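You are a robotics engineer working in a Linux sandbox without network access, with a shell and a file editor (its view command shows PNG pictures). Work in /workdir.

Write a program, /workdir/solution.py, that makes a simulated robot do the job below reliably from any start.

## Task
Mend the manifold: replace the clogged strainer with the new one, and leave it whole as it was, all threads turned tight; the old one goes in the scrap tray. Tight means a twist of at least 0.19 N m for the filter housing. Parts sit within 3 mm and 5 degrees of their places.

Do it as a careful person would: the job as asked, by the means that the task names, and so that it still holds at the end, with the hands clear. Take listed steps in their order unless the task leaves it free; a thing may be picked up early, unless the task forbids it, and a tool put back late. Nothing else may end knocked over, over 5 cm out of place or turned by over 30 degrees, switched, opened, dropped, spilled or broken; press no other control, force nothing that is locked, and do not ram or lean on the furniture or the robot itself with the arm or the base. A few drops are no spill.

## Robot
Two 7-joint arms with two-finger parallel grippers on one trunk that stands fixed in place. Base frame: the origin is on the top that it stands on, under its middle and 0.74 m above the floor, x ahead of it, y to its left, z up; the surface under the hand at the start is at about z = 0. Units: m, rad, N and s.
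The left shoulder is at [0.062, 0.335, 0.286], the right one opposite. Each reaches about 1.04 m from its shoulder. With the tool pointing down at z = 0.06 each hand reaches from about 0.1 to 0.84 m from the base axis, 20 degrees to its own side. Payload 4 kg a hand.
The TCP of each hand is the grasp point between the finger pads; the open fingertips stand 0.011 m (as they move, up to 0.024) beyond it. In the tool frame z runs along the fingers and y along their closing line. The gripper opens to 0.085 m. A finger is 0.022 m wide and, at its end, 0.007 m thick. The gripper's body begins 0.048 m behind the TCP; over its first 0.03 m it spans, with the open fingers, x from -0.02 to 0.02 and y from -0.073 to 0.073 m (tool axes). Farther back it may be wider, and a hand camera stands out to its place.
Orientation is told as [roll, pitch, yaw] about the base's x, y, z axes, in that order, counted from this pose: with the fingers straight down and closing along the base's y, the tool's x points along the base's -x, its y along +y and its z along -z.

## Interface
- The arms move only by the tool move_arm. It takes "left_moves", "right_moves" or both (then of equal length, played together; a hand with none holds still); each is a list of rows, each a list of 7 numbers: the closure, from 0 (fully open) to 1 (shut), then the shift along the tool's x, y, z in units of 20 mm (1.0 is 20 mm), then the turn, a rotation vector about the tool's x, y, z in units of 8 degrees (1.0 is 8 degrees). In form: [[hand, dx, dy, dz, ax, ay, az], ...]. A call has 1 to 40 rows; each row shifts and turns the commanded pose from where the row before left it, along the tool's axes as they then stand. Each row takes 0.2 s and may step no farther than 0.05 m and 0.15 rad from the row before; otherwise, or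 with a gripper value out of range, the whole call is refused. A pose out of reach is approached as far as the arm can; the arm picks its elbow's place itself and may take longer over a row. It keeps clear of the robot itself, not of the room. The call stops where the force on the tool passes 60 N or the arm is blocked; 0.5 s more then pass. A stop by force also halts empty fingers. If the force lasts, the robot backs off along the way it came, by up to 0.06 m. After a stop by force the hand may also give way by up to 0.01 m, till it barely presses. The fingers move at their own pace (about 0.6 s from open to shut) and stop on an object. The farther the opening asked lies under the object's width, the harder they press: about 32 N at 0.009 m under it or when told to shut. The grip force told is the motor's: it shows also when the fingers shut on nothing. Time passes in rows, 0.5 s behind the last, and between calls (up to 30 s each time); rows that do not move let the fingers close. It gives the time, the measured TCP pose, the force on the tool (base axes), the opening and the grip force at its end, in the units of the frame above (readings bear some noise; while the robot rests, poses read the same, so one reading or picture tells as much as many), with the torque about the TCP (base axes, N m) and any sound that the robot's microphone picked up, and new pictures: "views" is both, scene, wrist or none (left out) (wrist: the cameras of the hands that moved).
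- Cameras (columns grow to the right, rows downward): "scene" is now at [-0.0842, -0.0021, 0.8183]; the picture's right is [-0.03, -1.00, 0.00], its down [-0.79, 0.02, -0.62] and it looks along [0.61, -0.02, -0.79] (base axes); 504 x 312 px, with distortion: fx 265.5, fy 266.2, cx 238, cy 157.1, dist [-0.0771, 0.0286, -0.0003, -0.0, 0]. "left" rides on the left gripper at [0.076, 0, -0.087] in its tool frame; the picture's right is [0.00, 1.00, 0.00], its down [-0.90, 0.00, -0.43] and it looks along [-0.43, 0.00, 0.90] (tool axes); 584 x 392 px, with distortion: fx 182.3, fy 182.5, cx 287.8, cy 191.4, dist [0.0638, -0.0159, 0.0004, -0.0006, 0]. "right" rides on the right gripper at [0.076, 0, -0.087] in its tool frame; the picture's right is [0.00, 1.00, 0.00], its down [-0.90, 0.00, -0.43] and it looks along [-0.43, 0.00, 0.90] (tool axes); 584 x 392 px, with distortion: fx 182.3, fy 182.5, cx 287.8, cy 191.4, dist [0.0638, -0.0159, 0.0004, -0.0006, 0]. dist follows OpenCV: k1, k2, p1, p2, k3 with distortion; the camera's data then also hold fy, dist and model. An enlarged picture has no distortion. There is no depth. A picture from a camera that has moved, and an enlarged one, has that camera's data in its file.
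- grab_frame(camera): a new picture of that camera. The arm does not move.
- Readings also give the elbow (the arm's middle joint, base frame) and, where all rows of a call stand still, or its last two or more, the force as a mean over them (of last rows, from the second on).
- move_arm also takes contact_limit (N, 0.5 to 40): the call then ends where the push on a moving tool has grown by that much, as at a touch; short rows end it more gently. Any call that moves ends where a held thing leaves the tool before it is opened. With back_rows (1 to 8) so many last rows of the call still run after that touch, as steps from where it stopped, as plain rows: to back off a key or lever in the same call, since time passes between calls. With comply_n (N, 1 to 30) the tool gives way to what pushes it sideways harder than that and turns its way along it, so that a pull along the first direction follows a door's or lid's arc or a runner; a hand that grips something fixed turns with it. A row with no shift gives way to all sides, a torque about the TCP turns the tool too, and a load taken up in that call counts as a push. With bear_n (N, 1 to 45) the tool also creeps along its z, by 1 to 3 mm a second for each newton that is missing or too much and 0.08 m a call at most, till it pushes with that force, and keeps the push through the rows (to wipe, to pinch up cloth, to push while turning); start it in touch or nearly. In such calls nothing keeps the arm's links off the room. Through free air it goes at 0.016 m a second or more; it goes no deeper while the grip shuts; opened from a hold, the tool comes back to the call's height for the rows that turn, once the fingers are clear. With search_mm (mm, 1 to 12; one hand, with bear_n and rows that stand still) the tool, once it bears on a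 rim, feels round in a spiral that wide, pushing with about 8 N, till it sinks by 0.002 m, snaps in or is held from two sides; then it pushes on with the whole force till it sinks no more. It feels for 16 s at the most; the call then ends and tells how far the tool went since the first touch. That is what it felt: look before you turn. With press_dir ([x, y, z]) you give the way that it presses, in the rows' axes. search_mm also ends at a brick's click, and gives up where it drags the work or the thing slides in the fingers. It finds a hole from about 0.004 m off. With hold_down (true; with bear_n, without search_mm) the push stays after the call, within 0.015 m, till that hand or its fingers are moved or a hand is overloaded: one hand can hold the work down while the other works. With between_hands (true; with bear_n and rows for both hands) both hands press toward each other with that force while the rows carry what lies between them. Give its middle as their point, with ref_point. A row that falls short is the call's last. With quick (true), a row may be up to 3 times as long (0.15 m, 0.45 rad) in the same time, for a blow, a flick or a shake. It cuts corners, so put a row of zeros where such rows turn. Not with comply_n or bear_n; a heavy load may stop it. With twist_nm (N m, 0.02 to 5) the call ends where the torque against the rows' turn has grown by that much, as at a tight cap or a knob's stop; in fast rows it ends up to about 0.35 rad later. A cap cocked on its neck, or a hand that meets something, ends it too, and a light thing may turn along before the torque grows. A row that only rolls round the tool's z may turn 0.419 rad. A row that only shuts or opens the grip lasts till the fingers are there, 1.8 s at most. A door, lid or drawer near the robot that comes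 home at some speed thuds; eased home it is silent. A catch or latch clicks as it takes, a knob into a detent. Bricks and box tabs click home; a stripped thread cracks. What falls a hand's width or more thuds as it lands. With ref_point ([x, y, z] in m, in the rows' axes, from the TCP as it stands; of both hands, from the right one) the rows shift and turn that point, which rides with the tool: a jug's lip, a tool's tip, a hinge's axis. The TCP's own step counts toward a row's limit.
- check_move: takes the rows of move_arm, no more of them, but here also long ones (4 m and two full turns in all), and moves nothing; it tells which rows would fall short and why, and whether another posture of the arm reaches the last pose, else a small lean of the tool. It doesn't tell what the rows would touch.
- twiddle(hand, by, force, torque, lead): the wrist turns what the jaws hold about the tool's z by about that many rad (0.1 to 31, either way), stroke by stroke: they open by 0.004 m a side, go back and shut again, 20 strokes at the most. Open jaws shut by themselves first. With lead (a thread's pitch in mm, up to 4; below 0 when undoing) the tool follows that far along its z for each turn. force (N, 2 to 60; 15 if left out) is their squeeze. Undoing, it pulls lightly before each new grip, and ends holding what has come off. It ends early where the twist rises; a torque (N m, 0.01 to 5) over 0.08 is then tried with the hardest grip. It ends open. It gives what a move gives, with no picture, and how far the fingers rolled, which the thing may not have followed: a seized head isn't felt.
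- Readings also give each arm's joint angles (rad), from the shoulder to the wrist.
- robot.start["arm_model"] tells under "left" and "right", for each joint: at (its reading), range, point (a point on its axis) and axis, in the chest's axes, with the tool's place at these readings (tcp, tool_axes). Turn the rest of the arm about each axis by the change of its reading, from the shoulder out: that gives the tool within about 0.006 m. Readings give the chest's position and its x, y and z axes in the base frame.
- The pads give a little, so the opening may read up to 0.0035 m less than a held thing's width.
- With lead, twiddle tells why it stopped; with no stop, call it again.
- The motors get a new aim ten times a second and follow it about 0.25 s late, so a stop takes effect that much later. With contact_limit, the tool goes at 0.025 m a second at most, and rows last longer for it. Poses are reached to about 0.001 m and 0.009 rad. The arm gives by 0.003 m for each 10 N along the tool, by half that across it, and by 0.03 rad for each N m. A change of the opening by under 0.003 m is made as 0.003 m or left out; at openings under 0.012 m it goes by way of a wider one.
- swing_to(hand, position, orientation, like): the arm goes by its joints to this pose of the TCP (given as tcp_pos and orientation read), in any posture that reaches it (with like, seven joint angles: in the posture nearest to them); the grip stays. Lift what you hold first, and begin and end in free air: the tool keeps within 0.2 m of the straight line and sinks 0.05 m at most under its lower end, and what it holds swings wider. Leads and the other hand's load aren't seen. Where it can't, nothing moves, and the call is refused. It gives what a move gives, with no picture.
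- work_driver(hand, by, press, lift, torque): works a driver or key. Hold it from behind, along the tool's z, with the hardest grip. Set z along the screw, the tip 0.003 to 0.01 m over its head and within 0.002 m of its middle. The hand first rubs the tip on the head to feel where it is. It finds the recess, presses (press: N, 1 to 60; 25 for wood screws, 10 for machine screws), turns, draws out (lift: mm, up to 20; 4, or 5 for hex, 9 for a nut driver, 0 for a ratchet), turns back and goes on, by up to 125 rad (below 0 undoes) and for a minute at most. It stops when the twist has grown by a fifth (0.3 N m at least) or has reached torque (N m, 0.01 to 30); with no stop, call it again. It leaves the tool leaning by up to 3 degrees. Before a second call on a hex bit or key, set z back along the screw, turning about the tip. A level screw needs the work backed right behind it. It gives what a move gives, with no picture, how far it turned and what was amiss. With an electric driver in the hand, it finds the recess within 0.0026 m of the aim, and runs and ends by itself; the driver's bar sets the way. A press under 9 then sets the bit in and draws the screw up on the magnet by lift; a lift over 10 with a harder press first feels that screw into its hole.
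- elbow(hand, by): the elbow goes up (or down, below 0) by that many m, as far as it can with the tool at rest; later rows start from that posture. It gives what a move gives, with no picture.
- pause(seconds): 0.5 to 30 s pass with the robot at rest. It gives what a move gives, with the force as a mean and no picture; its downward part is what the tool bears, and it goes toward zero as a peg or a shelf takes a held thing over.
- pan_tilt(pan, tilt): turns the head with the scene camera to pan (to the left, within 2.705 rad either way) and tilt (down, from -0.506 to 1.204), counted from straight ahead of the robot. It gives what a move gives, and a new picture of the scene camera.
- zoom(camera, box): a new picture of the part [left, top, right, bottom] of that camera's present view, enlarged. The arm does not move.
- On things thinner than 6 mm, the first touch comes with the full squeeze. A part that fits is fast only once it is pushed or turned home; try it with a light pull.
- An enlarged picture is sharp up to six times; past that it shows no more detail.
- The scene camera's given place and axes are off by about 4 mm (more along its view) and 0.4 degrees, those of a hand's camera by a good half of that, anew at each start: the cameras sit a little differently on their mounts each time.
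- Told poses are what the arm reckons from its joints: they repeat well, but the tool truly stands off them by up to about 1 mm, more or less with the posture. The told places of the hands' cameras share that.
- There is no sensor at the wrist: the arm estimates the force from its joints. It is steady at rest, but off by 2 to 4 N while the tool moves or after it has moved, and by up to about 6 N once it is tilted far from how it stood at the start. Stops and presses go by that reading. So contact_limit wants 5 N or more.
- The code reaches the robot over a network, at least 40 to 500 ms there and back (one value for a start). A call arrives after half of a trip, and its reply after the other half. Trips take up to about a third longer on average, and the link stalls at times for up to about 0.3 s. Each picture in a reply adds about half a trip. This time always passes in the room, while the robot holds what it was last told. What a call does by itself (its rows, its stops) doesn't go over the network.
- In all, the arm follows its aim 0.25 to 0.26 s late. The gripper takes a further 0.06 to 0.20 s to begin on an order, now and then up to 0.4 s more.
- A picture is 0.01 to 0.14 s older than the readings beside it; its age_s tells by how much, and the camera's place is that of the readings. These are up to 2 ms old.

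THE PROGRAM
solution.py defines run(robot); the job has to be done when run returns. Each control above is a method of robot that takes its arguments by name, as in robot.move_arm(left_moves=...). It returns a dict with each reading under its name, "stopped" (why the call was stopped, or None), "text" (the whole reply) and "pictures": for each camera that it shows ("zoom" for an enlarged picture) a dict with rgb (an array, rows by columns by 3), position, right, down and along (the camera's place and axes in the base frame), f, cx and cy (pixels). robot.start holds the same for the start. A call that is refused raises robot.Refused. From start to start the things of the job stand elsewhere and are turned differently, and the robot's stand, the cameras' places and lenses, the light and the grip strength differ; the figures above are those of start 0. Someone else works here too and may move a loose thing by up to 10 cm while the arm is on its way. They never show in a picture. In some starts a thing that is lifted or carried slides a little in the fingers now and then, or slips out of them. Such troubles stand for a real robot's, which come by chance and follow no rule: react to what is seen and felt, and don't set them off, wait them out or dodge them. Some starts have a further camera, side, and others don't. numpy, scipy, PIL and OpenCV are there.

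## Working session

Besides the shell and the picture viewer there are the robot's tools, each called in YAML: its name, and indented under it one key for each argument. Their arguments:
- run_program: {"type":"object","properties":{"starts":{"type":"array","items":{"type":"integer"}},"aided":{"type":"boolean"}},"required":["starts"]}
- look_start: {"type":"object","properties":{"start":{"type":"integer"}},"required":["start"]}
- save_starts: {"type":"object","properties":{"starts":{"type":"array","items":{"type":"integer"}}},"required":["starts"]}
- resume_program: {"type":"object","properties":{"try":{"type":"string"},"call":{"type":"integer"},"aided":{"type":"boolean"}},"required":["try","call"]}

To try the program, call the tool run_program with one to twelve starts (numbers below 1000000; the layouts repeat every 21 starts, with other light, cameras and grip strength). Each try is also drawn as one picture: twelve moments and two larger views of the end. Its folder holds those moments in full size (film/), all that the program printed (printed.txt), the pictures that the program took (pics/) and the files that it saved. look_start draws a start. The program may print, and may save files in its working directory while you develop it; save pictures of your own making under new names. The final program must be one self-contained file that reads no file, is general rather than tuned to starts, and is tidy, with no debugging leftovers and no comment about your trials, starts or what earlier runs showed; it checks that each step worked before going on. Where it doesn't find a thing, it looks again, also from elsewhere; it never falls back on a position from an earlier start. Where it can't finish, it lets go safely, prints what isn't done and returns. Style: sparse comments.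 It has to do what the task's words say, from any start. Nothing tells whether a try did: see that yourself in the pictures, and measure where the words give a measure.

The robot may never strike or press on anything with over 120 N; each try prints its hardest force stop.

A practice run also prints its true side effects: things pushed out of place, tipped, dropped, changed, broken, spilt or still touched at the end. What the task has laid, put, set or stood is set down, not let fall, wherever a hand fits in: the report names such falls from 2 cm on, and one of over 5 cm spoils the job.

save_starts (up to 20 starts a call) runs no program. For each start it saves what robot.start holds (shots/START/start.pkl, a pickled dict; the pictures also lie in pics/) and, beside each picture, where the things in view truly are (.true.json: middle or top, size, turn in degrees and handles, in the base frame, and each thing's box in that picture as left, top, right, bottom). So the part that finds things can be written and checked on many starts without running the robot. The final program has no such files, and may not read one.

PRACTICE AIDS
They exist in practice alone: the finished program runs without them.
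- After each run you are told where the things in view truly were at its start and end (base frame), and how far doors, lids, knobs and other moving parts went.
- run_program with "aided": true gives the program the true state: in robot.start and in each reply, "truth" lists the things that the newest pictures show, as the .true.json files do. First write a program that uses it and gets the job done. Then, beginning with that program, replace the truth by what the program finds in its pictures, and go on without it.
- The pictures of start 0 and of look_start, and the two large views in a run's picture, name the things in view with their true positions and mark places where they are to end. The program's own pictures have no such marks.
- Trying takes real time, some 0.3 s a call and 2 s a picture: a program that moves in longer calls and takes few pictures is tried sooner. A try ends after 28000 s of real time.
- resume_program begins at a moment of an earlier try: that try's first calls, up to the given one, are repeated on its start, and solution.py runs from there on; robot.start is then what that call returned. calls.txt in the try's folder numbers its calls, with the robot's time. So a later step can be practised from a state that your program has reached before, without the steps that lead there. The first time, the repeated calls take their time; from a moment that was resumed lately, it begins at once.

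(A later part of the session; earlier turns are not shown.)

run_program:
  starts: [0,1,3,5]
  aided: true

```text
start 0: the program ran to its end; ended at 631 s after 286 calls; force stops 0; side effects: none; picture: runs/015_start0/film.png
truly, at the start (base frame, m): new strainer middle [0.444, 0.085, 0.046], turned -51.0 degrees; filter housing middle [0.53, 0.0, 0.114], turned 90.0 degrees; manifold scrap top [0.55, -0.24, 0.022], turned 90.0 degrees; scrap tray middle [0.55, -0.24, 0.033], turned 90.0 degrees; sprayer manifold middle [0.53, 0.0, 0.082], turned 90.0 degrees; leaflet middle [0.183, -0.012, 0.133], turned 94.0 degrees; sprayer filter board middle [0.49, 0.0, 0.016], turned 90.0 degrees
truly, at the end (base frame, m): new strainer middle [0.53, 0.001, 0.108], turned -51.0 degrees; filter housing middle [0.53, 0.001, 0.114], turned -97.0 degrees; clogged strainer middle [0.55, -0.241, 0.05], turned 90.0 degrees; manifold scrap top [0.55, -0.24, 0.022], turned 90.0 degrees; scrap tray middle [0.55, -0.24, 0.033], turned 90.0 degrees; sprayer manifold middle [0.53, 0.001, 0.082], turned 90.0 degrees; sprayer filter board middle [0.49, 0.0, 0.016], turned 90.0 degrees
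c=[530.    1.1 142.9] ax=[0.0, 0.0, 1.0] q=0.99 #34 | err [ 0.   0.1 -1.1] tilt 0
done: press the retainer home
 419.7 study: True housing c=[399.5 -98.5  66. ] ax=[0.0, -0.0, 1.0] guess [399.  -98.8  42.2] q=0.99 #36 | err [0.5 0.5 0. ] tilt 0
 419.7 best_grip: tcp [399.5 -98.5  93.9] ang [0. 0. 0.] w 48 m 26
 426.6 confirm: True housing c=[398.9 -98.6  66. ] ax=[0.0, 0.0, 1.0] q=0.98 #37 | err [-0.1  0.4  0. ] tilt 0
 436.0 clamp: right w=47.5 gf=32 load=[-0.6 -0.  27.7] F=[-1.5, -0.2, 2.3]
 436.0 pose_in_hand: [-1.2  0.6 29.9  0.2] model [-0.6 -0.  27.7] q=1.00 #38 | err [-0.1 -0.6  0. ] tilt 0
 443.1 track_manifold: [529.4   1.5  26. ] q=0.77 #39
 443.1 pose_in_hand: [-0.3  0.4 29.  -0.4] model [-0.6 -0.  27.7] q=0.91 #40 | err [-0.   0.  -0.5] tilt 0
 451.9 feel: False pos [528.3   1.5 157.9] foot 82.9 F=[-0.4, -0.3, 1.3] snd=popsnap
 456.8 feel: True pos [530.2   0.9 151.1] foot 76.1 F=[-1.2, -3.9, -0.7] snd=popsnap
 463.3 clamp: right w=47.3 gf=32 load=[ 0.2  0.  28.2] F=[0.1, -0.3, 0.1]
 478.3 screw: False -3.14 yaw -3.44 pos [530.9   0.5 151.3] F=[1.8, 2.9, -0.4] Tz=-0.10
 488.9 clamp: right w=47.3 gf=32 load=[ 0.1  0.  27.5] F=[-3.3, -2.7, 1.5]
 498.9 screw: False -3.14 yaw -3.44 pos [530.8   0.6 149.4] F=[0.1, 0.3, 1.2] Tz=-0.07
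 510.5 clamp: right w=47.3 gf=32 load=[-0.2  0.  27.9] F=[-1.1, -2.7, 1.4]
 524.5 screw: False -3.14 yaw -3.44 pos [530.4   0.4 148.4] F=[2.7, 1.6, 1.2] Tz=-0.04
 535.5 clamp: right w=47.3 gf=32 load=[ 0.1  0.  28.5] F=[-2.0, -3.3, 2.4]
 546.3 screw: False -3.14 yaw -3.44 pos [529.9   0.6 147.7] F=[-0.8, -1.1, 0.7] Tz=0.03
 556.8 clamp: right w=47.3 gf=32 load=[ 0.4  0.  28.4] F=[-0.8, -0.5, 1.7]
 569.3 screw: False -3.14 yaw -3.45 pos [529.7   0.8 145.8] F=[-2.5, -0.3, 0.9] Tz=-0.08
 583.5 clamp: right w=47.3 gf=32 load=[-1.2  0.  27.5] F=[-5.8, -0.1, 1.4]
 594.4 screw: False -3.14 yaw -3.43 pos [531.    0.3 143.6] F=[2.7, 0.4, 0.4] Tz=0.22
 604.8 clamp: right w=47.3 gf=32 load=[-0.2  0.  28.1] F=[-0.9, -1.3, 1.6]
 606.0 screw: True -3.14 yaw -0.33 pos [529.    1.2 144. ] F=[-3.1, 1.0, 0.6] Tz=-0.17
 614.4 clamp: right w=47.3 gf=32 load=[ 0.6 -0.  28.3] F=[3.4, 3.9, -0.4]
 615.7 screw: False -0.04 yaw -1.89 pos [529.4   0.3 144.2] F=[2.7, 3.4, 0.0] Tz=0.36
 617.0 screw: False -0.04 yaw -1.92 pos [529.5   0.7 144.1] F=[0.1, 1.2, 1.8] Tz=0.61
 617.0 snug: True
 624.2 confirm: True housing c=[529.1   1.3 114.2] ax=[0.0, 0.0, 1.0] q=0.86 #41 | err [-0.9  0.3  0.2] tilt 0
done: screw the housing tight
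the manifold is mended

start 1: the program ran to its end; ended at 742 s after 371 calls; force stops 0; side effects: none; picture: runs/015_start1/film.png
truly, at the start (base frame, m): new strainer middle [0.502, 0.15, 0.046], turned -81.0 degrees; filter housing middle [0.53, 0.0, 0.114], turned 90.0 degrees; manifold scrap top [0.55, -0.24, 0.022], turned 90.0 degrees; leaflet middle [0.183, -0.018, 0.133], turned 88.0 degrees; sprayer manifold middle [0.53, 0.0, 0.082], turned 90.0 degrees; sprayer filter board middle [0.49, 0.0, 0.016], turned 90.0 degrees; scrap tray middle [0.55, -0.24, 0.033], turned 90.0 degrees
truly, at the end (base frame, m): new strainer middle [0.53, 0.001, 0.108], turned -80.0 degrees; filter housing middle [0.53, 0.0, 0.114], turned -97.0 degrees; clogged strainer middle [0.552, -0.242, 0.05], turned 90.0 degrees; manifold scrap top [0.55, -0.24, 0.022], turned 90.0 degrees; scrap tray middle [0.55, -0.24, 0.033], turned 90.0 degrees; sprayer manifold middle [0.53, 0.0, 0.082], turned 90.0 degrees; sprayer filter board middle [0.49, 0.0, 0.016], turned 90.0 degrees
F=[1.7, 3.3, -2.1] Tz=-0.09
 624.1 clamp: right w=48.1 gf=27 load=[ 0.3  0.  28.1] F=[-1.3, -1.4, 0.7]
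 634.5 screw: False -3.14 yaw -3.44 pos [530.7   0.6 146.6] F=[0.4, -1.8, 1.0] Tz=-0.08
 646.2 clamp: right w=48.1 gf=28 load=[ 0.5  0.  28.1] F=[-1.0, 3.0, 1.6]
 651.4 screw: True -3.14 yaw -1.46 pos [530.7   0.4 146.1] F=[0.2, 2.3, 1.1] Tz=-0.01
 658.2 clamp: right w=48.1 gf=27 load=[ 0.1 -0.  28.1] F=[0.5, -0.1, 1.7]
 659.5 screw: False -0.04 yaw -1.90 pos [530.5   0.7 146.1] F=[1.0, 0.2, 1.9] Tz=0.06
 660.8 screw: False -0.04 yaw -1.94 pos [530.5   0.7 146. ] F=[0.8, 0.3, 1.2] Tz=0.07
 662.0 screw: False -0.04 yaw -1.97 pos [530.5   0.7 146. ] F=[0.8, 0.8, 0.9] Tz=0.12
 663.3 screw: False -0.04 yaw -2.01 pos [530.5   0.7 146. ] F=[1.7, 0.9, 0.6] Tz=0.05
 664.6 screw: False -0.04 yaw -2.04 pos [530.5   0.7 146. ] F=[1.4, 0.2, 1.0] Tz=0.00
 665.9 screw: False -0.04 yaw -2.08 pos [530.5   0.7 146. ] F=[1.3, 1.0, 0.9] Tz=0.05
 667.3 screw: False -0.04 yaw -2.11 pos [530.6   0.7 146. ] F=[-0.1, 1.6, 0.0] Tz=-0.03
 668.5 screw: False -0.04 yaw -2.15 pos [530.6   0.7 146. ] F=[-0.2, 1.2, -0.3] Tz=-0.06
 669.8 screw: False -0.04 yaw -2.18 pos [530.6   0.7 145.9] F=[-0.1, 0.7, -0.6] Tz=-0.02
 671.1 screw: False -0.04 yaw -2.22 pos [530.6   0.7 145.9] F=[-0.5, 0.0, -0.4] Tz=0.00
 672.5 screw: False -0.04 yaw -2.25 pos [530.6   0.6 145.9] F=[-0.1, 0.4, -0.7] Tz=0.04
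 673.8 screw: False -0.04 yaw -2.29 pos [530.6   0.6 145.9] F=[0.1, 1.1, -0.1] Tz=0.13
 675.1 screw: False -0.04 yaw -2.32 pos [530.6   0.6 145.9] F=[0.2, 1.2, -0.2] Tz=0.00
 676.4 screw: False -0.04 yaw -2.36 pos [530.6   0.6 145.9] F=[0.4, 1.1, -0.6] Tz=-0.05
 676.4 snug: False
 683.8 clamp: right w=48.1 gf=28 load=[-0.1  0.  28.4] F=[-0.6, 1.8, -0.3]
 696.5 screw: False -3.14 yaw -3.44 pos [530.9   0.3 144.8] F=[0.7, 1.8, -4.9] Tz=-0.12
 712.0 clamp: right w=48.1 gf=28 load=[ 0.2  0.  27.4] F=[0.6, 1.5, 0.5]
 719.1 screw: True -3.14 yaw -2.33 pos [530.9   0.6 143. ] F=[-1.5, 2.1, 1.9] Tz=-0.29
 726.2 clamp: right w=47.7 gf=28 load=[ 0.4  0.  27. ] F=[0.5, 0.3, 1.0]
 727.5 screw: False -0.04 yaw -1.88 pos [530.6   0.5 142.6] F=[0.0, 0.7, 0.7] Tz=0.28
 728.9 screw: False -0.04 yaw -1.92 pos [530.6   0.5 142.6] F=[0.2, 0.4, 0.1] Tz=0.25
 730.2 screw: False -0.04 yaw -1.96 pos [530.6   0.5 142.6] F=[0.4, 1.3, 1.2] Tz=0.21
 730.2 snug: True
 737.2 confirm: True housing c=[530.5   0.7 114. ] ax=[0.0, 0.0, 1.0] q=0.84 #47 | err [ 0.5  0.7 -0. ] tilt 0
done: screw the housing tight
the manifold is mended

start 3: the program ran to its end; ended at 616 s after 330 calls; force stops 0; side effects: none; picture: runs/015_start3/film.png
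truly, at the start (base frame, m): new strainer middle [0.469, 0.193, 0.046], turned 134.0 degrees; filter housing middle [0.53, 0.0, 0.114], turned 90.0 degrees; manifold scrap top [0.55, -0.24, 0.022], turned 90.0 degrees; scrap tray middle [0.55, -0.24, 0.033], turned 90.0 degrees; sprayer manifold middle [0.53, 0.0, 0.082], turned 90.0 degrees; sprayer filter board middle [0.49, 0.0, 0.016], turned 90.0 degrees; leaflet middle [0.168, 0.047, 0.133], turned 92.0 degrees
truly, at the end (base frame, m): new strainer middle [0.531, -0.001, 0.108], turned 134.0 degrees; filter housing middle [0.53, 0.0, 0.114], turned 85.0 degrees; clogged strainer middle [0.551, -0.242, 0.05], turned 90.0 degrees; manifold scrap top [0.55, -0.24, 0.022], turned 90.0 degrees; scrap tray middle [0.55, -0.24, 0.033], turned 90.0 degrees; sprayer manifold middle [0.53, 0.0, 0.082], turned 90.0 degrees; sprayer filter board middle [0.49, 0.0, 0.016], turned 90.0 degrees; leaflet middle [0.168, 0.047, 0.133], turned 92.0 degrees
489.1 screw: True -3.14 yaw -2.24 pos [530.4  -0.4 148.1] F=[-3.3, -0.2, -1.6] Tz=0.05
 495.6 clamp: right w=47.6 gf=41 load=[-0.1 -0.  28.1] F=[-1.0, 1.1, -1.8]
 496.8 screw: False -0.04 yaw -1.90 pos [530.4  -0.4 148.2] F=[-1.4, 0.2, -0.7] Tz=0.01
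 497.9 screw: False -0.04 yaw -1.93 pos [530.4  -0.4 148.1] F=[-2.0, 0.0, -0.1] Tz=0.05
 499.1 screw: False -0.04 yaw -1.97 pos [530.4  -0.4 148.1] F=[-0.7, -0.9, -0.9] Tz=0.10
 500.2 screw: False -0.04 yaw -2.00 pos [530.4  -0.4 148.1] F=[-0.8, -1.2, -0.1] Tz=0.05
 501.3 screw: False -0.04 yaw -2.04 pos [530.4  -0.4 148.1] F=[-2.5, -1.1, 0.1] Tz=0.07
 502.5 screw: False -0.04 yaw -2.08 pos [530.4  -0.4 148.1] F=[-1.5, -0.3, -0.1] Tz=0.15
 503.7 screw: False -0.04 yaw -2.11 pos [530.4  -0.4 148.1] F=[-1.1, 0.3, -0.1] Tz=0.09
 504.8 screw: False -0.04 yaw -2.14 pos [530.4  -0.4 148. ] F=[0.0, 0.6, -0.8] Tz=0.15
 506.0 screw: False -0.04 yaw -2.18 pos [530.3  -0.4 148. ] F=[-0.7, -0.4, 0.2] Tz=0.07
 507.1 screw: False -0.04 yaw -2.21 pos [530.3  -0.4 148. ] F=[-1.0, 0.7, 0.3] Tz=0.02
 508.3 screw: False -0.04 yaw -2.25 pos [530.3  -0.4 148. ] F=[-0.6, -0.5, 0.6] Tz=0.06
 509.4 screw: False -0.04 yaw -2.29 pos [530.3  -0.4 148. ] F=[-0.3, -0.2, -0.6] Tz=0.01
 510.6 screw: False -0.04 yaw -2.32 pos [530.3  -0.4 148. ] F=[-1.0, -0.4, -0.7] Tz=-0.01
 511.7 screw: False -0.04 yaw -2.36 pos [530.3  -0.4 147.9] F=[-0.5, 0.4, -2.5] Tz=0.00
 511.7 snug: False
 518.8 clamp: right w=47.9 gf=42 load=[ 0.  -0.  28.1] F=[-1.6, -0.5, -0.2]
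 529.7 screw: False -3.14 yaw -3.44 pos [530.3  -0.5 146.4] F=[0.1, 1.0, -6.6] Tz=0.19
 541.8 clamp: right w=47.9 gf=42 load=[ 0.1  0.  28. ] F=[-0.7, 3.1, -1.5]
 554.4 screw: False -3.14 yaw -3.44 pos [530.1  -0.5 145. ] F=[0.2, 2.8, -1.5] Tz=0.13
 564.0 clamp: right w=47.9 gf=41 load=[-0.1 -0.  28.2] F=[-0.5, -1.4, -0.7]
 574.5 screw: False -3.14 yaw -3.45 pos [530.5  -0.4 144.2] F=[-0.6, 0.0, -2.8] Tz=0.04
 586.4 clamp: right w=47.9 gf=41 load=[-0.2  0.  27.8] F=[-1.8, -0.6, -0.3]
 594.2 screw: True -3.14 yaw -2.89 pos [529.7  -0.4 142.6] F=[-0.1, -0.7, 0.9] Tz=-0.32
 601.6 clamp: right w=47.3 gf=41 load=[ 0.4 -0.  27.6] F=[1.1, 1.0, -1.0]
 602.8 screw: False -0.04 yaw -1.88 pos [530.1  -1.  142.4] F=[2.2, 0.6, -1.4] Tz=0.63
 603.9 screw: False -0.04 yaw -1.91 pos [530.3  -0.4 142.5] F=[1.8, 1.2, -0.5] Tz=0.95
 603.9 snug: True
 610.7 confirm: True housing c=[531.1  -0.6 114.1] ax=[0.0, 0.0, 1.0] q=0.85 #41 | err [ 1.1 -0.6  0.1] tilt 0
done: screw the housing tight
the manifold is mended

start 5: the program ran to its end; ended at 577 s after 308 calls; force stops 0; side effects: none; picture: runs/015_start5/film.png
truly, at the start (base frame, m): new strainer middle [0.643, 0.199, 0.046], turned 27.0 degrees; filter housing middle [0.53, 0.0, 0.114], turned 90.0 degrees; manifold scrap top [0.55, -0.24, 0.022], turned 90.0 degrees; scrap tray middle [0.55, -0.24, 0.033], turned 90.0 degrees; sprayer manifold middle [0.53, 0.0, 0.082], turned 90.0 degrees; sprayer filter board middle [0.49, 0.0, 0.016], turned 90.0 degrees; leaflet middle [0.177, 0.002, 0.133], turned 90.0 degrees
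truly, at the end (base frame, m): new strainer middle [0.53, -0.001, 0.108], turned 26.0 degrees; filter housing middle [0.53, 0.0, 0.114], turned -98.0 degrees; clogged strainer middle [0.551, -0.242, 0.05], turned 90.0 degrees; manifold scrap top [0.55, -0.24, 0.022], turned 90.0 degrees; scrap tray middle [0.55, -0.24, 0.033], turned 90.0 degrees; sprayer manifold middle [0.53, 0.0, 0.082], turned 90.0 degrees; sprayer filter board middle [0.49, 0.0, 0.016], turned 90.0 degrees
ar_n': 8, 'search_mm': 4} [532.4   0.2 150. ] F=[0.5, -0.9, 1.6] snd=popsnap stopped in row 3 (right hand): it sank and bears again, or is held from two sides; the commanded pose is now the measured one
 401.4 feel: True pos [532.4   0.2 150. ] foot 79.2 F=[0.7, -0.8, 1.8] snd=popsnap
trying again: the housing does not go on
 404.3 feel: True pos [531.6  -0.3 151.5] foot 80.7 F=[0.1, -1.5, 1.3] snd=popsnap
 412.5 study: True housing c=[529.9  -0.1 123. ] ax=[0.0, -0.0, 1.0] guess [524.3  -0.4 114. ] q=0.77 #42 | err [-0.1 -0.1  0. ] tilt 0
 417.3 confirm: True housing c=[529.4  -0.3 123. ] ax=[0.0, 0.0, 1.0] q=0.87 #43 | err [-0.6 -0.3  0. ] tilt 0
 426.2 clamp: right w=47.2 gf=28 load=[-0.3 -0.  27.5] F=[-0.8, -1.4, -2.1]
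 431.7 clamp: right w=47.6 gf=27 load=[-0.   0.  28.2] F=[-1.5, -1.1, -1.2]
 441.6 screw: False -3.14 yaw -3.44 pos [529.8  -0.3 149.6] F=[3.6, -1.4, -0.3] Tz=0.06
 450.1 clamp: right w=47.6 gf=28 load=[-0.   0.  27.5] F=[0.4, -1.6, 0.1]
 461.1 screw: False -3.14 yaw -3.45 pos [529.8  -0.3 147.4] F=[-0.4, -0.5, -1.9] Tz=0.02
 471.1 clamp: right w=47.6 gf=28 load=[ 0.1  0.  27.4] F=[0.1, -2.4, 0.1]
 482.9 screw: False -3.14 yaw -3.44 pos [529.6  -0.3 145.9] F=[2.0, 2.0, -3.3] Tz=0.03
 496.3 clamp: right w=47.6 gf=28 load=[ 0.   0.  27.8] F=[-0.4, -0.8, -0.8]
 511.4 screw: False -3.14 yaw -3.44 pos [529.7  -0.1 144.9] F=[1.5, -1.4, -1.0] Tz=0.16
 523.8 clamp: right w=47.6 gf=28 load=[-0.5  0.  28.1] F=[-2.0, -0.5, -1.9]
 535.3 screw: False -3.14 yaw -3.44 pos [529.9  -0.5 143.8] F=[4.3, 0.5, -0.3] Tz=0.15
 544.5 clamp: right w=47.6 gf=28 load=[ 0.   0.  28.2] F=[-0.3, -1.0, -0.9]
 553.6 screw: True -3.14 yaw -3.29 pos [529.8  -0.3 142.6] F=[-1.8, -1.8, -0.3] Tz=-0.08
 561.0 clamp: right w=48.0 gf=28 load=[-0.2  0.  28.3] F=[-0.9, -0.9, 2.1]
 562.1 screw: False -0.04 yaw -1.89 pos [529.3  -0.1 142.7] F=[-0.3, -2.1, 1.9] Tz=0.39
 563.1 screw: False -0.04 yaw -1.93 pos [529.3  -0.1 142.7] F=[-1.8, -2.2, 1.4] Tz=0.44
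 564.2 screw: False -0.04 yaw -1.96 pos [529.3  -0.1 142.7] F=[-0.9, -1.2, 0.5] Tz=0.40
 565.2 screw: False -0.04 yaw -2.00 pos [529.3  -0.1 142.7] F=[-0.3, -0.7, 0.3] Tz=0.46
 566.3 screw: False -0.04 yaw -2.03 pos [529.4  -0.1 142.7] F=[-0.2, -1.4, -0.4] Tz=0.44
 567.3 screw: False -0.04 yaw -2.07 pos [529.4  -0.1 142.6] F=[-0.1, -2.7, -0.6] Tz=0.51
 567.3 snug: True
 574.1 confirm: True housing c=[529.3  -0.6 114.3] ax=[0.0, 0.0, 1.0] q=0.85 #44 | err [-0.7 -0.6  0.3] tilt 0
done: screw the housing tight
the manifold is mended
```

```bash
cd /workdir; cat > dev/lg.sh <<'E'
#!/bin/bash
grep -v "screw:\|clamp: [a-z]* w=4[678]\|sight:\|calibrate" $1/printed.txt | cut -c1-${2:-175}
E
chmod +x dev/lg.sh; dev/lg.sh runs/015_start0 | head -62
```

```text
  64.0 study: True new strainer c=[445.   85.4  45.5] ax=[0.0, -0.0, 1.0] guess [446.2  81.5  30.8] q=0.72 #10 | err [ 1.   0.4 -0.5] tilt 0
done: find the parts
  75.7 study: True housing c=[530.    0.9 114. ] ax=[0.0, -0.0, 1.0] guess [529.6   0.6 114. ] q=0.89 #12 | err [0.  0.9 0. ] tilt 0
  86.9 confirm: True housing c=[529.6   0.6 114. ] ax=[0.0, 0.0, 1.0] q=0.89 #13 | err [-0.4  0.6  0. ] tilt 0
 193.4 tug: False pos [529.8   0.4 150.7] F=[-2.2, -0.3, -3.7]
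 212.7 tug: True pos [529.6   0.7 155.6] F=[-2.6, -2.1, -1.9]
 214.8 feel: False pos [529.4   0.5 168.3] foot 92.1 F=[0.1, 0.4, 0.1] snd=
 225.4 feel: True pos [399.4 -99.4  97. ] foot 20.8 F=[-1.8, -1.6, 0.4] snd=
 229.3 confirm: True housing c=[399.  -98.8  66. ] ax=[0.0, 0.0, 1.0] q=1.00 #14 | err [-0.   0.2  0. ] tilt 0
done: take off the housing
 232.2 confirm: True retainer c=[530.1   0.8 143. ] ax=[0.0, 0.0, 1.0] q=1.00 #15 | err [ 0.1  0.8 -1. ] tilt 0
 232.2 best_grip: tcp [530.1   0.8 161.2] ang [0. 0. 0.] w 24 m 26
 236.9 confirm: True retainer c=[530.1   0.8 143. ] ax=[0.0, 0.0, 1.0] q=0.99 #16 | err [ 0.1  0.8 -1. ] tilt 0
 246.0 clamp: right w=24.0 gf=32 load=[-0.3  0.  18.8] F=[-1.7, -3.9, 1.8]
 248.1 feel: False pos [529.9   1.5 173.7] foot 146.8 F=[-1.0, 3.0, 2.0] snd=pop
 258.4 feel: True pos [ 419.3 -219.4   51.3] foot 24.5 F=[-1.7, 1.2, 1.8] snd=pop
 263.1 confirm: True retainer c=[ 420.1 -220.1   26. ] ax=[0.0, 0.0, 1.0] q=1.00 #17 | err [0.1 0.9 0. ] tilt 0
done: take off the retainer
 266.7 confirm: True clogged strainer c=[529.8   1.  107.5] ax=[0.0, 0.0, 1.0] q=0.87 #18 | err [-0.2  0.  -0.5] tilt 0
 266.7 best_grip: tcp [529.8   1.  133.6] ang [0. 0. 0.] w 26 m 26
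 271.7 confirm: True clogged strainer c=[529.6   1.1 107.5] ax=[0.0, 0.0, 1.0] q=0.89 #19 | err [-0.4  0.1 -0.5] tilt 0
 278.9 clamp: right w=25.9 gf=32 load=[ 0.5  0.  25.9] F=[-1.0, -1.1, 1.1]
 281.0 feel: False pos [529.6   1.  144.8] foot 91.4 F=[-0.9, 1.4, -0.9] snd=pop
 294.9 feel: True pos [ 549.5 -240.7   75.3] foot 21.9 F=[-1.4, 0.8, 2.6] snd=pop
 298.9 confirm: True clogged strainer c=[ 550.  -239.8   49.5] ax=[0.0, 0.0, 1.0] q=0.73 #20 | err [ 0.   1.2 -0.5] tilt 0
done: put the clogged strainer in the tray
 307.4 study: True new strainer c=[444.9  85.4  45.5] ax=[0.0, -0.0, 1.0] guess [445.   85.4  30.8] q=0.78 #22 | err [ 0.9  0.4 -0.5] tilt 0
 307.4 best_grip: tcp [444.9  85.4  71.6] ang [0. 0. 0.] w 26 m 26
 314.7 confirm: True new strainer c=[444.1  85.   45.5] ax=[0.0, 0.0, 1.0] q=0.99 #23 | err [ 0.1 -0.  -0.5] tilt 0
 321.4 clamp: left w=25.7 gf=32 load=[ 0.3 -0.  26.4] F=[1.8, 1.5, 1.0]
 321.4 pose_in_hand: [-0.1  0.2 27.6  0.1] model [ 0.3 -0.  26.4] q=1.00 #24 | err [ 0.1 -0.  -0.5] tilt 0
 333.9 track_manifold: [530.    0.8  26. ] q=0.78 #25
 333.9 pose_in_hand: [-0.9  0.3 28.   1.3] model [ 0.3 -0.  26.4] q=1.01 #26 | err [-0.3  0.  -0.7] tilt 0
 337.9 feel: False pos [529.9   0.8 205.3] foot 150.9 F=[2.6, 1.6, -1.0] snd=pop
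 351.8 feel: True pos [530.2   0.7 133.9] foot 79.5 F=[1.7, -0.5, 0.4] snd=pop
 356.7 confirm: True new strainer c=[530.3   0.5 107.3] ax=[0.0, 0.0, 1.0] q=0.99 #27 | err [ 0.3 -0.5 -0.7] tilt 0
done: fit the new strainer
 366.1 study: True retainer c=[ 420.2 -220.2   26. ] ax=[0.0, 0.0, 1.0] guess [ 420.1 -220.1   30. ] q=0.99 #29 | err [0.2 0.8 0. ] tilt 0
 366.1 best_grip: tcp [ 420.2 -220.2   44.2] ang [0. 0. 0.] w 24 m 26
 373.4 confirm: True retainer c=[ 419.8 -220.    26. ] ax=[0.0, 0.0, 1.0] q=1.00 #30 | err [-0.2  1.   0. ] tilt 0
 381.5 clamp: right w=24.0 gf=32 load=[ 0.5  0.  18.9] F=[0.1, -0.3, 1.5]
 381.5 pose_in_hand: [ 0.2  0.6 19.9  0.1] model [ 0.5  0.  18.9] q=1.00 #31 | err [-0.2  0.   0. ] tilt 0
 389.3 track_manifold: [529.5   1.3  26. ] q=0.85 #32
 389.3 pose_in_hand: [ 0.5  0.1 19.   0.1] model [ 0.5  0.  18.9] q=1.04 #33 | err [ 0.2  0.4 -0.9] tilt 0
 393.4 feel: False pos [530.    1.2 177.3] foot 150.4 F=[-1.5, 0.6, 1.4] snd=pop
 396.4 feel: True pos [530.9   0.9 163.4] foot 136.5 F=[-2.6, 0.7, 2.9] snd=pop
 405.5 feel: True pos [528.7   1.7 176.3] foot None F=[-1.8, -0.3, -0.2] snd=pop
 408.0 play: BEAR {'bear_n': 22} [528.1   1.9 175.3] F=[-7.8, -5.4, 22.2] snd=popsnap None
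 413.8 confirm: True retainer c=[530.    1.1 142.9] ax=[0.0, 0.0, 1.0] q=0.99 #34 | err [ 0.   0.1 -1.1] tilt 0
done: press the retainer home
 419.7 study: True housing c=[399.5 -98.5  66. ] ax=[0.0, -0.0, 1.0] guess [399.  -98.8  42.2] q=0.99 #36 | err [0.5 0.5 0. ] tilt 0
 419.7 best_grip: tcp [399.5 -98.5  93.9] ang [0. 0. 0.] w 48 m 26
 426.6 confirm: True housing c=[398.9 -98.6  66. ] ax=[0.0, 0.0, 1.0] q=0.98 #37 | err [-0.1  0.4  0. ] tilt 0
 436.0 pose_in_hand: [-1.2  0.6 29.9  0.2] model [-0.6 -0.  27.7] q=1.00 #38 | err [-0.1 -0.6  0. ] tilt 0
 443.1 track_manifold: [529.4   1.5  26. ] q=0.77 #39
 443.1 pose_in_hand: [-0.3  0.4 29.  -0.4] model [-0.6 -0.  27.7] q=0.91 #40 | err [-0.   0.  -0.5] tilt 0
 451.9 feel: False pos [528.3   1.5 157.9] foot 82.9 F=[-0.4, -0.3, 1.3] snd=popsnap
 456.8 feel: True pos [530.2   0.9 151.1] foot 76.1 F=[-1.2, -3.9, -0.7] snd=popsnap
 617.0 snug: True
 624.2 confirm: True housing c=[529.1   1.3 114.2] ax=[0.0, 0.0, 1.0] q=0.86 #41 | err [-0.9  0.3  0.2] tilt 0
done: screw the housing tight
the manifold is mended
```

```bash
cd /workdir; dev/lg.sh runs/015_start1 | head -75; echo; dev/lg.sh runs/015_start5 220| sed -n 28,70p
```

```text
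  63.8 study: True new strainer c=[502.3 149.7  45.5] ax=[0.0, -0.0, 1.0] guess [509.6 153.7  30.8] q=0.95 #10 | err [ 0.3 -0.3 -0.5] tilt 0
done: find the parts
  75.0 study: True housing c=[530.1   0.1 114. ] ax=[0.0, -0.0, 1.0] guess [530.2   0.2 114. ] q=0.81 #12 | err [0.1 0.1 0. ] tilt 0
  85.8 confirm: True housing c=[530.3  -0.1 114. ] ax=[0.0, 0.0, 1.0] q=0.90 #13 | err [ 0.3 -0.1  0. ] tilt 0
 203.3 tug: False pos [529.7   0.3 150.7] F=[-4.5, 1.4, -4.8]
 223.9 tug: True pos [530.6   0.2 154.3] F=[0.2, 0.9, -0.4]
 226.0 feel: False pos [530.   -0.2 166.7] foot 90.8 F=[-0.2, 0.8, -2.3] snd=
trying again: the housing slipped out of the fingers
 237.2 study: True housing c=[533.9   6.9 128. ] ax=[0.0, 0.0, 1.0] guess [530.4  -0.2 114. ] q=0.80 #15 | err [-0.1 -0.1  0. ] tilt 2
 237.2 best_grip: tcp [533.9   6.9 155.9] ang [0. 0. 0.] w 48 m 26
 244.1 confirm: True housing c=[533.4   7.8 128. ] ax=[0.0, 0.0, 1.0] q=0.66 #16 | err [-0.6  0.8  0. ] tilt 2
 254.5 feel: False pos [533.1   7.7 167.3] foot 90.7 F=[-0.2, 0.1, -0.9] snd=
 265.2 feel: True pos [400.2 -89.8  95.6] foot 19.0 F=[-0.4, 0.7, -1.3] snd=
 269.1 confirm: True housing c=[399.7 -90.3  66. ] ax=[0.0, 0.0, 1.0] q=1.00 #17 | err [-0.3  0.7  0. ] tilt 0
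done: take off the housing
 271.9 confirm: True retainer c=[530.3   0.1 143. ] ax=[0.0, 0.0, 1.0] q=1.00 #18 | err [ 0.3  0.1 -1. ] tilt 0
 271.9 best_grip: tcp [530.3   0.1 161.2] ang [0. 0. 0.] w 24 m 26
 276.5 confirm: True retainer c=[530.3  -0.3 143. ] ax=[0.0, 0.0, 1.0] q=1.00 #19 | err [ 0.3 -0.3 -1. ] tilt 0
 283.9 clamp: right w=24.1 gf=28 load=[ 0.2 -0.  18.3] F=[0.7, 1.0, -0.2]
 286.0 feel: False pos [530.2  -0.1 173.5] foot 147.1 F=[-0.1, 1.2, -0.1] snd=pop
 297.0 feel: True pos [ 419.9 -220.2   43.7] foot 17.3 F=[-0.2, -0.4, 1.3] snd=pop
 301.2 confirm: True retainer c=[ 420.5 -220.2   26. ] ax=[0.0, 0.0, 1.0] q=1.00 #20 | err [ 0.5 -0.2  0. ] tilt 0
done: take off the retainer
 304.7 confirm: True clogged strainer c=[530.7   0.8 107.5] ax=[0.0, 0.0, 1.0] q=0.86 #21 | err [ 0.7 -0.2 -0.5] tilt 0
 304.7 best_grip: tcp [530.7   0.8 133.6] ang [0. 0. 0.] w 26 m 26
 309.5 confirm: True clogged strainer c=[530.4   0.6 107.5] ax=[0.0, 0.0, 1.0] q=0.88 #22 | err [ 0.4 -0.4 -0.5] tilt 0
 316.2 clamp: right w=25.9 gf=28 load=[ 0.7  0.  25.8] F=[2.4, 1.2, 1.3]
 318.3 feel: False pos [530.3   0.8 145.7] foot 92.4 F=[1.5, 1.7, 0.3] snd=pop
 332.0 feel: True pos [ 551.8 -241.6   75.4] foot 22.1 F=[-1.0, 1.1, -0.1] snd=pop
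 336.1 confirm: True clogged strainer c=[ 552.3 -241.5   49.5] ax=[0.0, 0.0, 1.0] q=0.74 #23 | err [ 0.3  0.5 -0.5] tilt 0
done: put the clogged strainer in the tray
 343.9 study: True new strainer c=[502.4 149.7  45.5] ax=[0.0, -0.0, 1.0] guess [502.3 149.7  30.8] q=0.95 #25 | err [ 0.4 -0.3 -0.5] tilt 0
 343.9 best_grip: tcp [502.4 149.7  71.6] ang [0. 0. 0.] w 26 m 26
 351.0 confirm: True new strainer c=[501.9 149.3  45.5] ax=[0.0, 0.0, 1.0] q=0.97 #26 | err [-0.1 -0.7 -0.5] tilt 0
 359.0 clamp: left w=25.5 gf=28 load=[ 0.5  0.  26.3] F=[0.8, 0.6, 1.0]
 359.0 pose_in_hand: [ 0.1  0.  27.4  0.6] model [ 0.5  0.  26.3] q=1.00 #27 | err [-0.1  0.3 -0.5] tilt 0
 371.2 track_manifold: [529.5  -0.2  26. ] q=0.79 #28
 371.2 pose_in_hand: [-0.5  0.4 27.6  1.4] model [ 0.5  0.  26.3] q=1.04 #29 | err [-0.5 -1.2 -0.2] tilt 0
 375.2 feel: False pos [529.9  -0.9 203.2] foot 149.4 F=[0.0, 0.5, -0.2] snd=pop
 388.8 feel: True pos [529.7  -0.4 133.6] foot 79.8 F=[-1.0, 0.1, 1.8] snd=pop
 393.5 confirm: True new strainer c=[529.8   0.  107.1] ax=[0.0, 0.0, 1.0] q=0.99 #30 | err [-0.2  0.  -0.9] tilt 0
done: fit the new strainer
 402.7 study: True retainer c=[ 420.5 -219.9   26. ] ax=[-0.0, 0.0, 1.0] guess [ 420.5 -220.2   30. ] q=0.81 #32 | err [0.5 0.1 0. ] tilt 0
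 402.7 best_grip: tcp [ 420.5 -219.9   44.2] ang [0. 0. 0.] w 24 m 26
 410.1 confirm: False retainer c=[ 420.5 -219.9   26. ] ax=[-0.0, 0.0, 1.0] q=0.00 #33
trying again: the retainer is not where it was
 422.5 study: True retainer c=[ 457.9 -128.8   26. ] ax=[-0.0, 0.0, 1.0] guess [ 420.5 -219.9   30. ] q=1.00 #35 | err [0.9 0.2 0. ] tilt 0
 422.5 best_grip: tcp [ 457.9 -128.8   44.2] ang [0. 0. 0.] w 24 m 26
 429.8 confirm: True retainer c=[ 456.8 -129.2   26. ] ax=[0.0, 0.0, 1.0] q=0.99 #36 | err [-0.2 -0.2  0. ] tilt 0
 436.4 clamp: right w=23.3 gf=28 load=[ 0.4  0.  17.8] F=[-0.9, 1.2, 1.0]
 436.4 pose_in_hand: [-0.  -0.  18.5  0.2] model [ 0.4  0.  17.8] q=0.97 #37 | err [-0.2  0.8  0. ] tilt 0
 448.8 track_manifold: [529.9   0.5  26. ] q=0.79 #38
 448.8 pose_in_hand: [ 0.8 -0.7 17.7  0.2] model [ 0.4  0.  17.8] q=0.99 #39 | err [ 0.   0.5 -0.7] tilt 0
 453.0 feel: False pos [530.9   0.1 174.7] foot 149.6 F=[1.1, 1.1, 2.0] snd=pop
 460.0 feel: True pos [531.8  -0.3 170.5] foot 145.4 F=[0.8, 1.0, 2.7] snd=pop
 464.1 play: BEAR {'bear_n': 8, 'search_mm': 4} [530.5  -0.3 162.3] F=[1.1, 0.9, 3.1] snd=pop stopped in row 3 (right hand): it sank and bears again, or is held from two sides
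 465.8 feel: True pos [530.7  -0.2 162.3] foot 137.2 F=[1.3, 0.1, 2.6] snd=pop
 474.6 feel: True pos [530.6   1.4 176.8] foot None F=[0.9, 0.4, 0.9] snd=pop
 477.1 play: BEAR {'bear_n': 22} [530.2   1.5 175.5] F=[-4.3, -2.8, 22.6] snd=popsnap None
 483.3 confirm: True retainer c=[530.   -0.1 143.2] ax=[0.0, 0.0, 1.0] q=0.99 #40 | err [-0.  -0.1 -0.8] tilt 0
done: press the retainer home
 489.0 study: True housing c=[400.1 -90.7  66. ] ax=[-0.0, 0.0, 1.0] guess [399.7 -90.3  42.2] q=0.99 #42 | err [0.1 0.3 0. ] tilt 0
 489.0 best_grip: tcp [400.1 -90.7  93.9] ang [0. 0. 0.] w 48 m 26
 495.9 confirm: True housing c=[399.5 -90.5  66. ] ax=[0.0, 0.0, 1.0] q=0.99 #43 | err [-0.5  0.5  0. ] tilt 0
 505.1 pose_in_hand: [ 0.  -0.2 28.3 -0.1] model [ 0.3  0.  26.7] q=0.94 #44 | err [-0.5  0.5  0. ] tilt 0
 512.2 track_manifold: [530.3   0.9  26. ] q=0.74 #45
 512.2 pose_in_hand: [ 0.6 -0.2 27.9 -0.4] model [ 0.3  0.  26.7] q=0.89 #46 | err [-0.2  0.1  0.4] tilt 0
 521.1 feel: False pos [530.4   1.3 158.3] foot 83.6 F=[-0.2, 2.7, -1.4] snd=popsnap
 528.4 feel: True pos [530.5   0.1 150.4] foot 75.7 F=[1.0, -0.1, -1.6] snd=popsnap
 591.2 snug: False
 676.4 snug: False
 730.2 snug: True
 737.2 confirm: True housing c=[530.5   0.7 114. ] ax=[0.0, 0.0, 1.0] q=0.84 #47 | err [ 0.5  0.7 -0. ] tilt 0
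done: screw the housing tight
the manifold is mended

 265.3 best_grip: tcp [643.7 199.4  71.6] ang [0. 0. 0.] w 26 m 26
 270.7 confirm: True new strainer c=[642.9 199.2  45.5] ax=[0.0, 0.0, 1.0] q=0.99 #23 | err [-0.1  0.2 -0.5] tilt 0
 277.9 clamp: left w=26.0 gf=28 load=[-0.1  0.  25.9] F=[-0.2, 1.3, 0.8]
 277.9 pose_in_hand: [-0.5 -0.2 27.4  0.3] model [-0.1  0.  25.9] q=0.99 #24 | err [-0.1  0.2 -0.5] tilt 0
 288.8 track_manifold: [529.8  -0.   26. ] q=0.75 #25
 288.8 pose_in_hand: [-0.9 -0.2 28.   1. ] model [-0.1  0.  25.9] q=1.05 #26 | err [-0.2  0.4  0.2] tilt 0
 291.6 feel: False pos [529.7  -0.2 202.4] foot 149.0 F=[-0.1, 0.6, 1.1] snd=pop
 300.0 feel: True pos [529.8  -0.4 133.3] foot 79.9 F=[-0.5, -0.2, 1.5] snd=pop
 304.1 confirm: True new strainer c=[530.1  -0.5 107. ] ax=[0.0, 0.0, 1.0] q=1.00 #27 | err [ 0.1 -0.5 -1. ] tilt 0
done: fit the new strainer
 311.9 study: True retainer c=[ 420.4 -160.5   26. ] ax=[-0.0, -0.0, 1.0] guess [ 419.9 -160.5   30. ] q=0.99 #29 | err [ 0.4 -0.5  0. ] tilt 0
 311.9 best_grip: tcp [ 420.4 -160.5   44.2] ang [0. 0. 0.] w 24 m 26
 317.8 confirm: True retainer c=[ 419.4 -160.5   26. ] ax=[0.0, 0.0, 1.0] q=1.00 #30 | err [-0.6 -0.5  0. ] tilt 0
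 323.8 clamp: right w=24.0 gf=27 load=[ 0.3 -0.  18.3] F=[-0.9, -1.6, 0.3]
 323.8 pose_in_hand: [-0.1 -0.1 19.3  0.1] model [ 0.3 -0.  18.3] q=0.96 #31 | err [-0.6 -0.5  0. ] tilt 0
 330.1 track_manifold: [529.4   0.4  26. ] q=0.75 #32
 330.1 pose_in_hand: [ 0.5  0.1 18.8  0.1] model [ 0.3 -0.  18.3] q=1.01 #33 | err [-0.4  0.   0.2] tilt 0
 332.8 feel: False pos [529.9  -0.7 176.3] foot 150.0 F=[0.1, -1.8, 1.5] snd=pop
 339.0 feel: True pos [529.9   0.9 170.6] foot 144.3 F=[-3.4, -1.4, -0.1] snd=pop
 341.9 play: BEAR {'bear_n': 8, 'search_mm': 4} [529.6   0.4 162.8] F=[-1.2, -1.3, -1.0] snd=pop stopped in row 3 (right hand): it sank and bears again, or is held from two sides; the commanded pose is now the measured o
 343.4 feel: True pos [529.7   0.5 162.8] foot 136.4 F=[-0.7, -0.7, -1.3] snd=pop
 351.3 feel: True pos [529.6   0.7 176.6] foot None F=[-0.2, -2.8, 2.1] snd=pop
 353.5 play: BEAR {'bear_n': 22} [529.6   0.8 175.3] F=[-5.9, -7.0, 21.8] snd=popsnap None
 358.4 confirm: True retainer c=[529.5  -0.  143.2] ax=[0.0, 0.0, 1.0] q=1.00 #34 | err [-0.5 -0.  -0.8] tilt 0
done: press the retainer home
 362.3 study: True housing c=[391.4 -40.6  66. ] ax=[0.0, -0.0, 1.0] guess [390.7 -40.6  42.2] q=0.92 #36 | err [ 0.4 -0.6  0. ] tilt 0
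 362.3 best_grip: tcp [391.4 -40.6  93.9] ang [0. 0. 0.] w 48 m 26
 367.6 confirm: True housing c=[390.8 -40.5  66. ] ax=[0.0, 0.0, 1.0] q=0.92 #37 | err [-0.2 -0.5  0. ] tilt 0
 375.7 pose_in_hand: [-5.  -0.3 32.9  5.1] model [-0.2 -0.  27.2] q=0.62 #38 | err [-0.2 -0.5  0. ] tilt 0
 381.7 track_manifold: [529.5   0.   26. ] q=0.72 #39
 381.7 pose_in_hand: [ 0.2 -0.4 28.9 -0.3] model [-0.2 -0.  27.2] q=0.94 #40 | err [-0.8  0.5 -0.1] tilt 0
 389.2 feel: False pos [537.    0.1 152.3] foot 81.5 F=[-0.7, -1.1, -1.3] snd=popsnap
 392.7 feel: True pos [536.7   0.3 152.2] foot 81.5 F=[-0.6, -1.9, -2.9] snd=popsnap
 400.0 play: BEAR {'bear_n': 8, 'search_mm': 4} [532.4   0.2 150. ] F=[0.5, -0.9, 1.6] snd=popsnap stopped in row 3 (right hand): it sank and bears again, or is held from two sides; the commanded pose is now the measured
 401.4 feel: True pos [532.4   0.2 150. ] foot 79.2 F=[0.7, -0.8, 1.8] snd=popsnap
trying again: the housing does not go on
 404.3 feel: True pos [531.6  -0.3 151.5] foot 80.7 F=[0.1, -1.5, 1.3] snd=popsnap
 412.5 study: True housing c=[529.9  -0.1 123. ] ax=[0.0, -0.0, 1.0] guess [524.3  -0.4 114. ] q=0.77 #42 | err [-0.1 -0.1  0. ] tilt 0
 417.3 confirm: True housing c=[529.4  -0.3 123. ] ax=[0.0, 0.0, 1.0] q=0.87 #43 | err [-0.6 -0.3  0. ] tilt 0
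 567.3 snug: True
 574.1 confirm: True housing c=[529.3  -0.6 114.3] ax=[0.0, 0.0, 1.0] q=0.85 #44 | err [-0.7 -0.6  0.3] tilt 0
done: screw the housing tight
the manifold is mended
```

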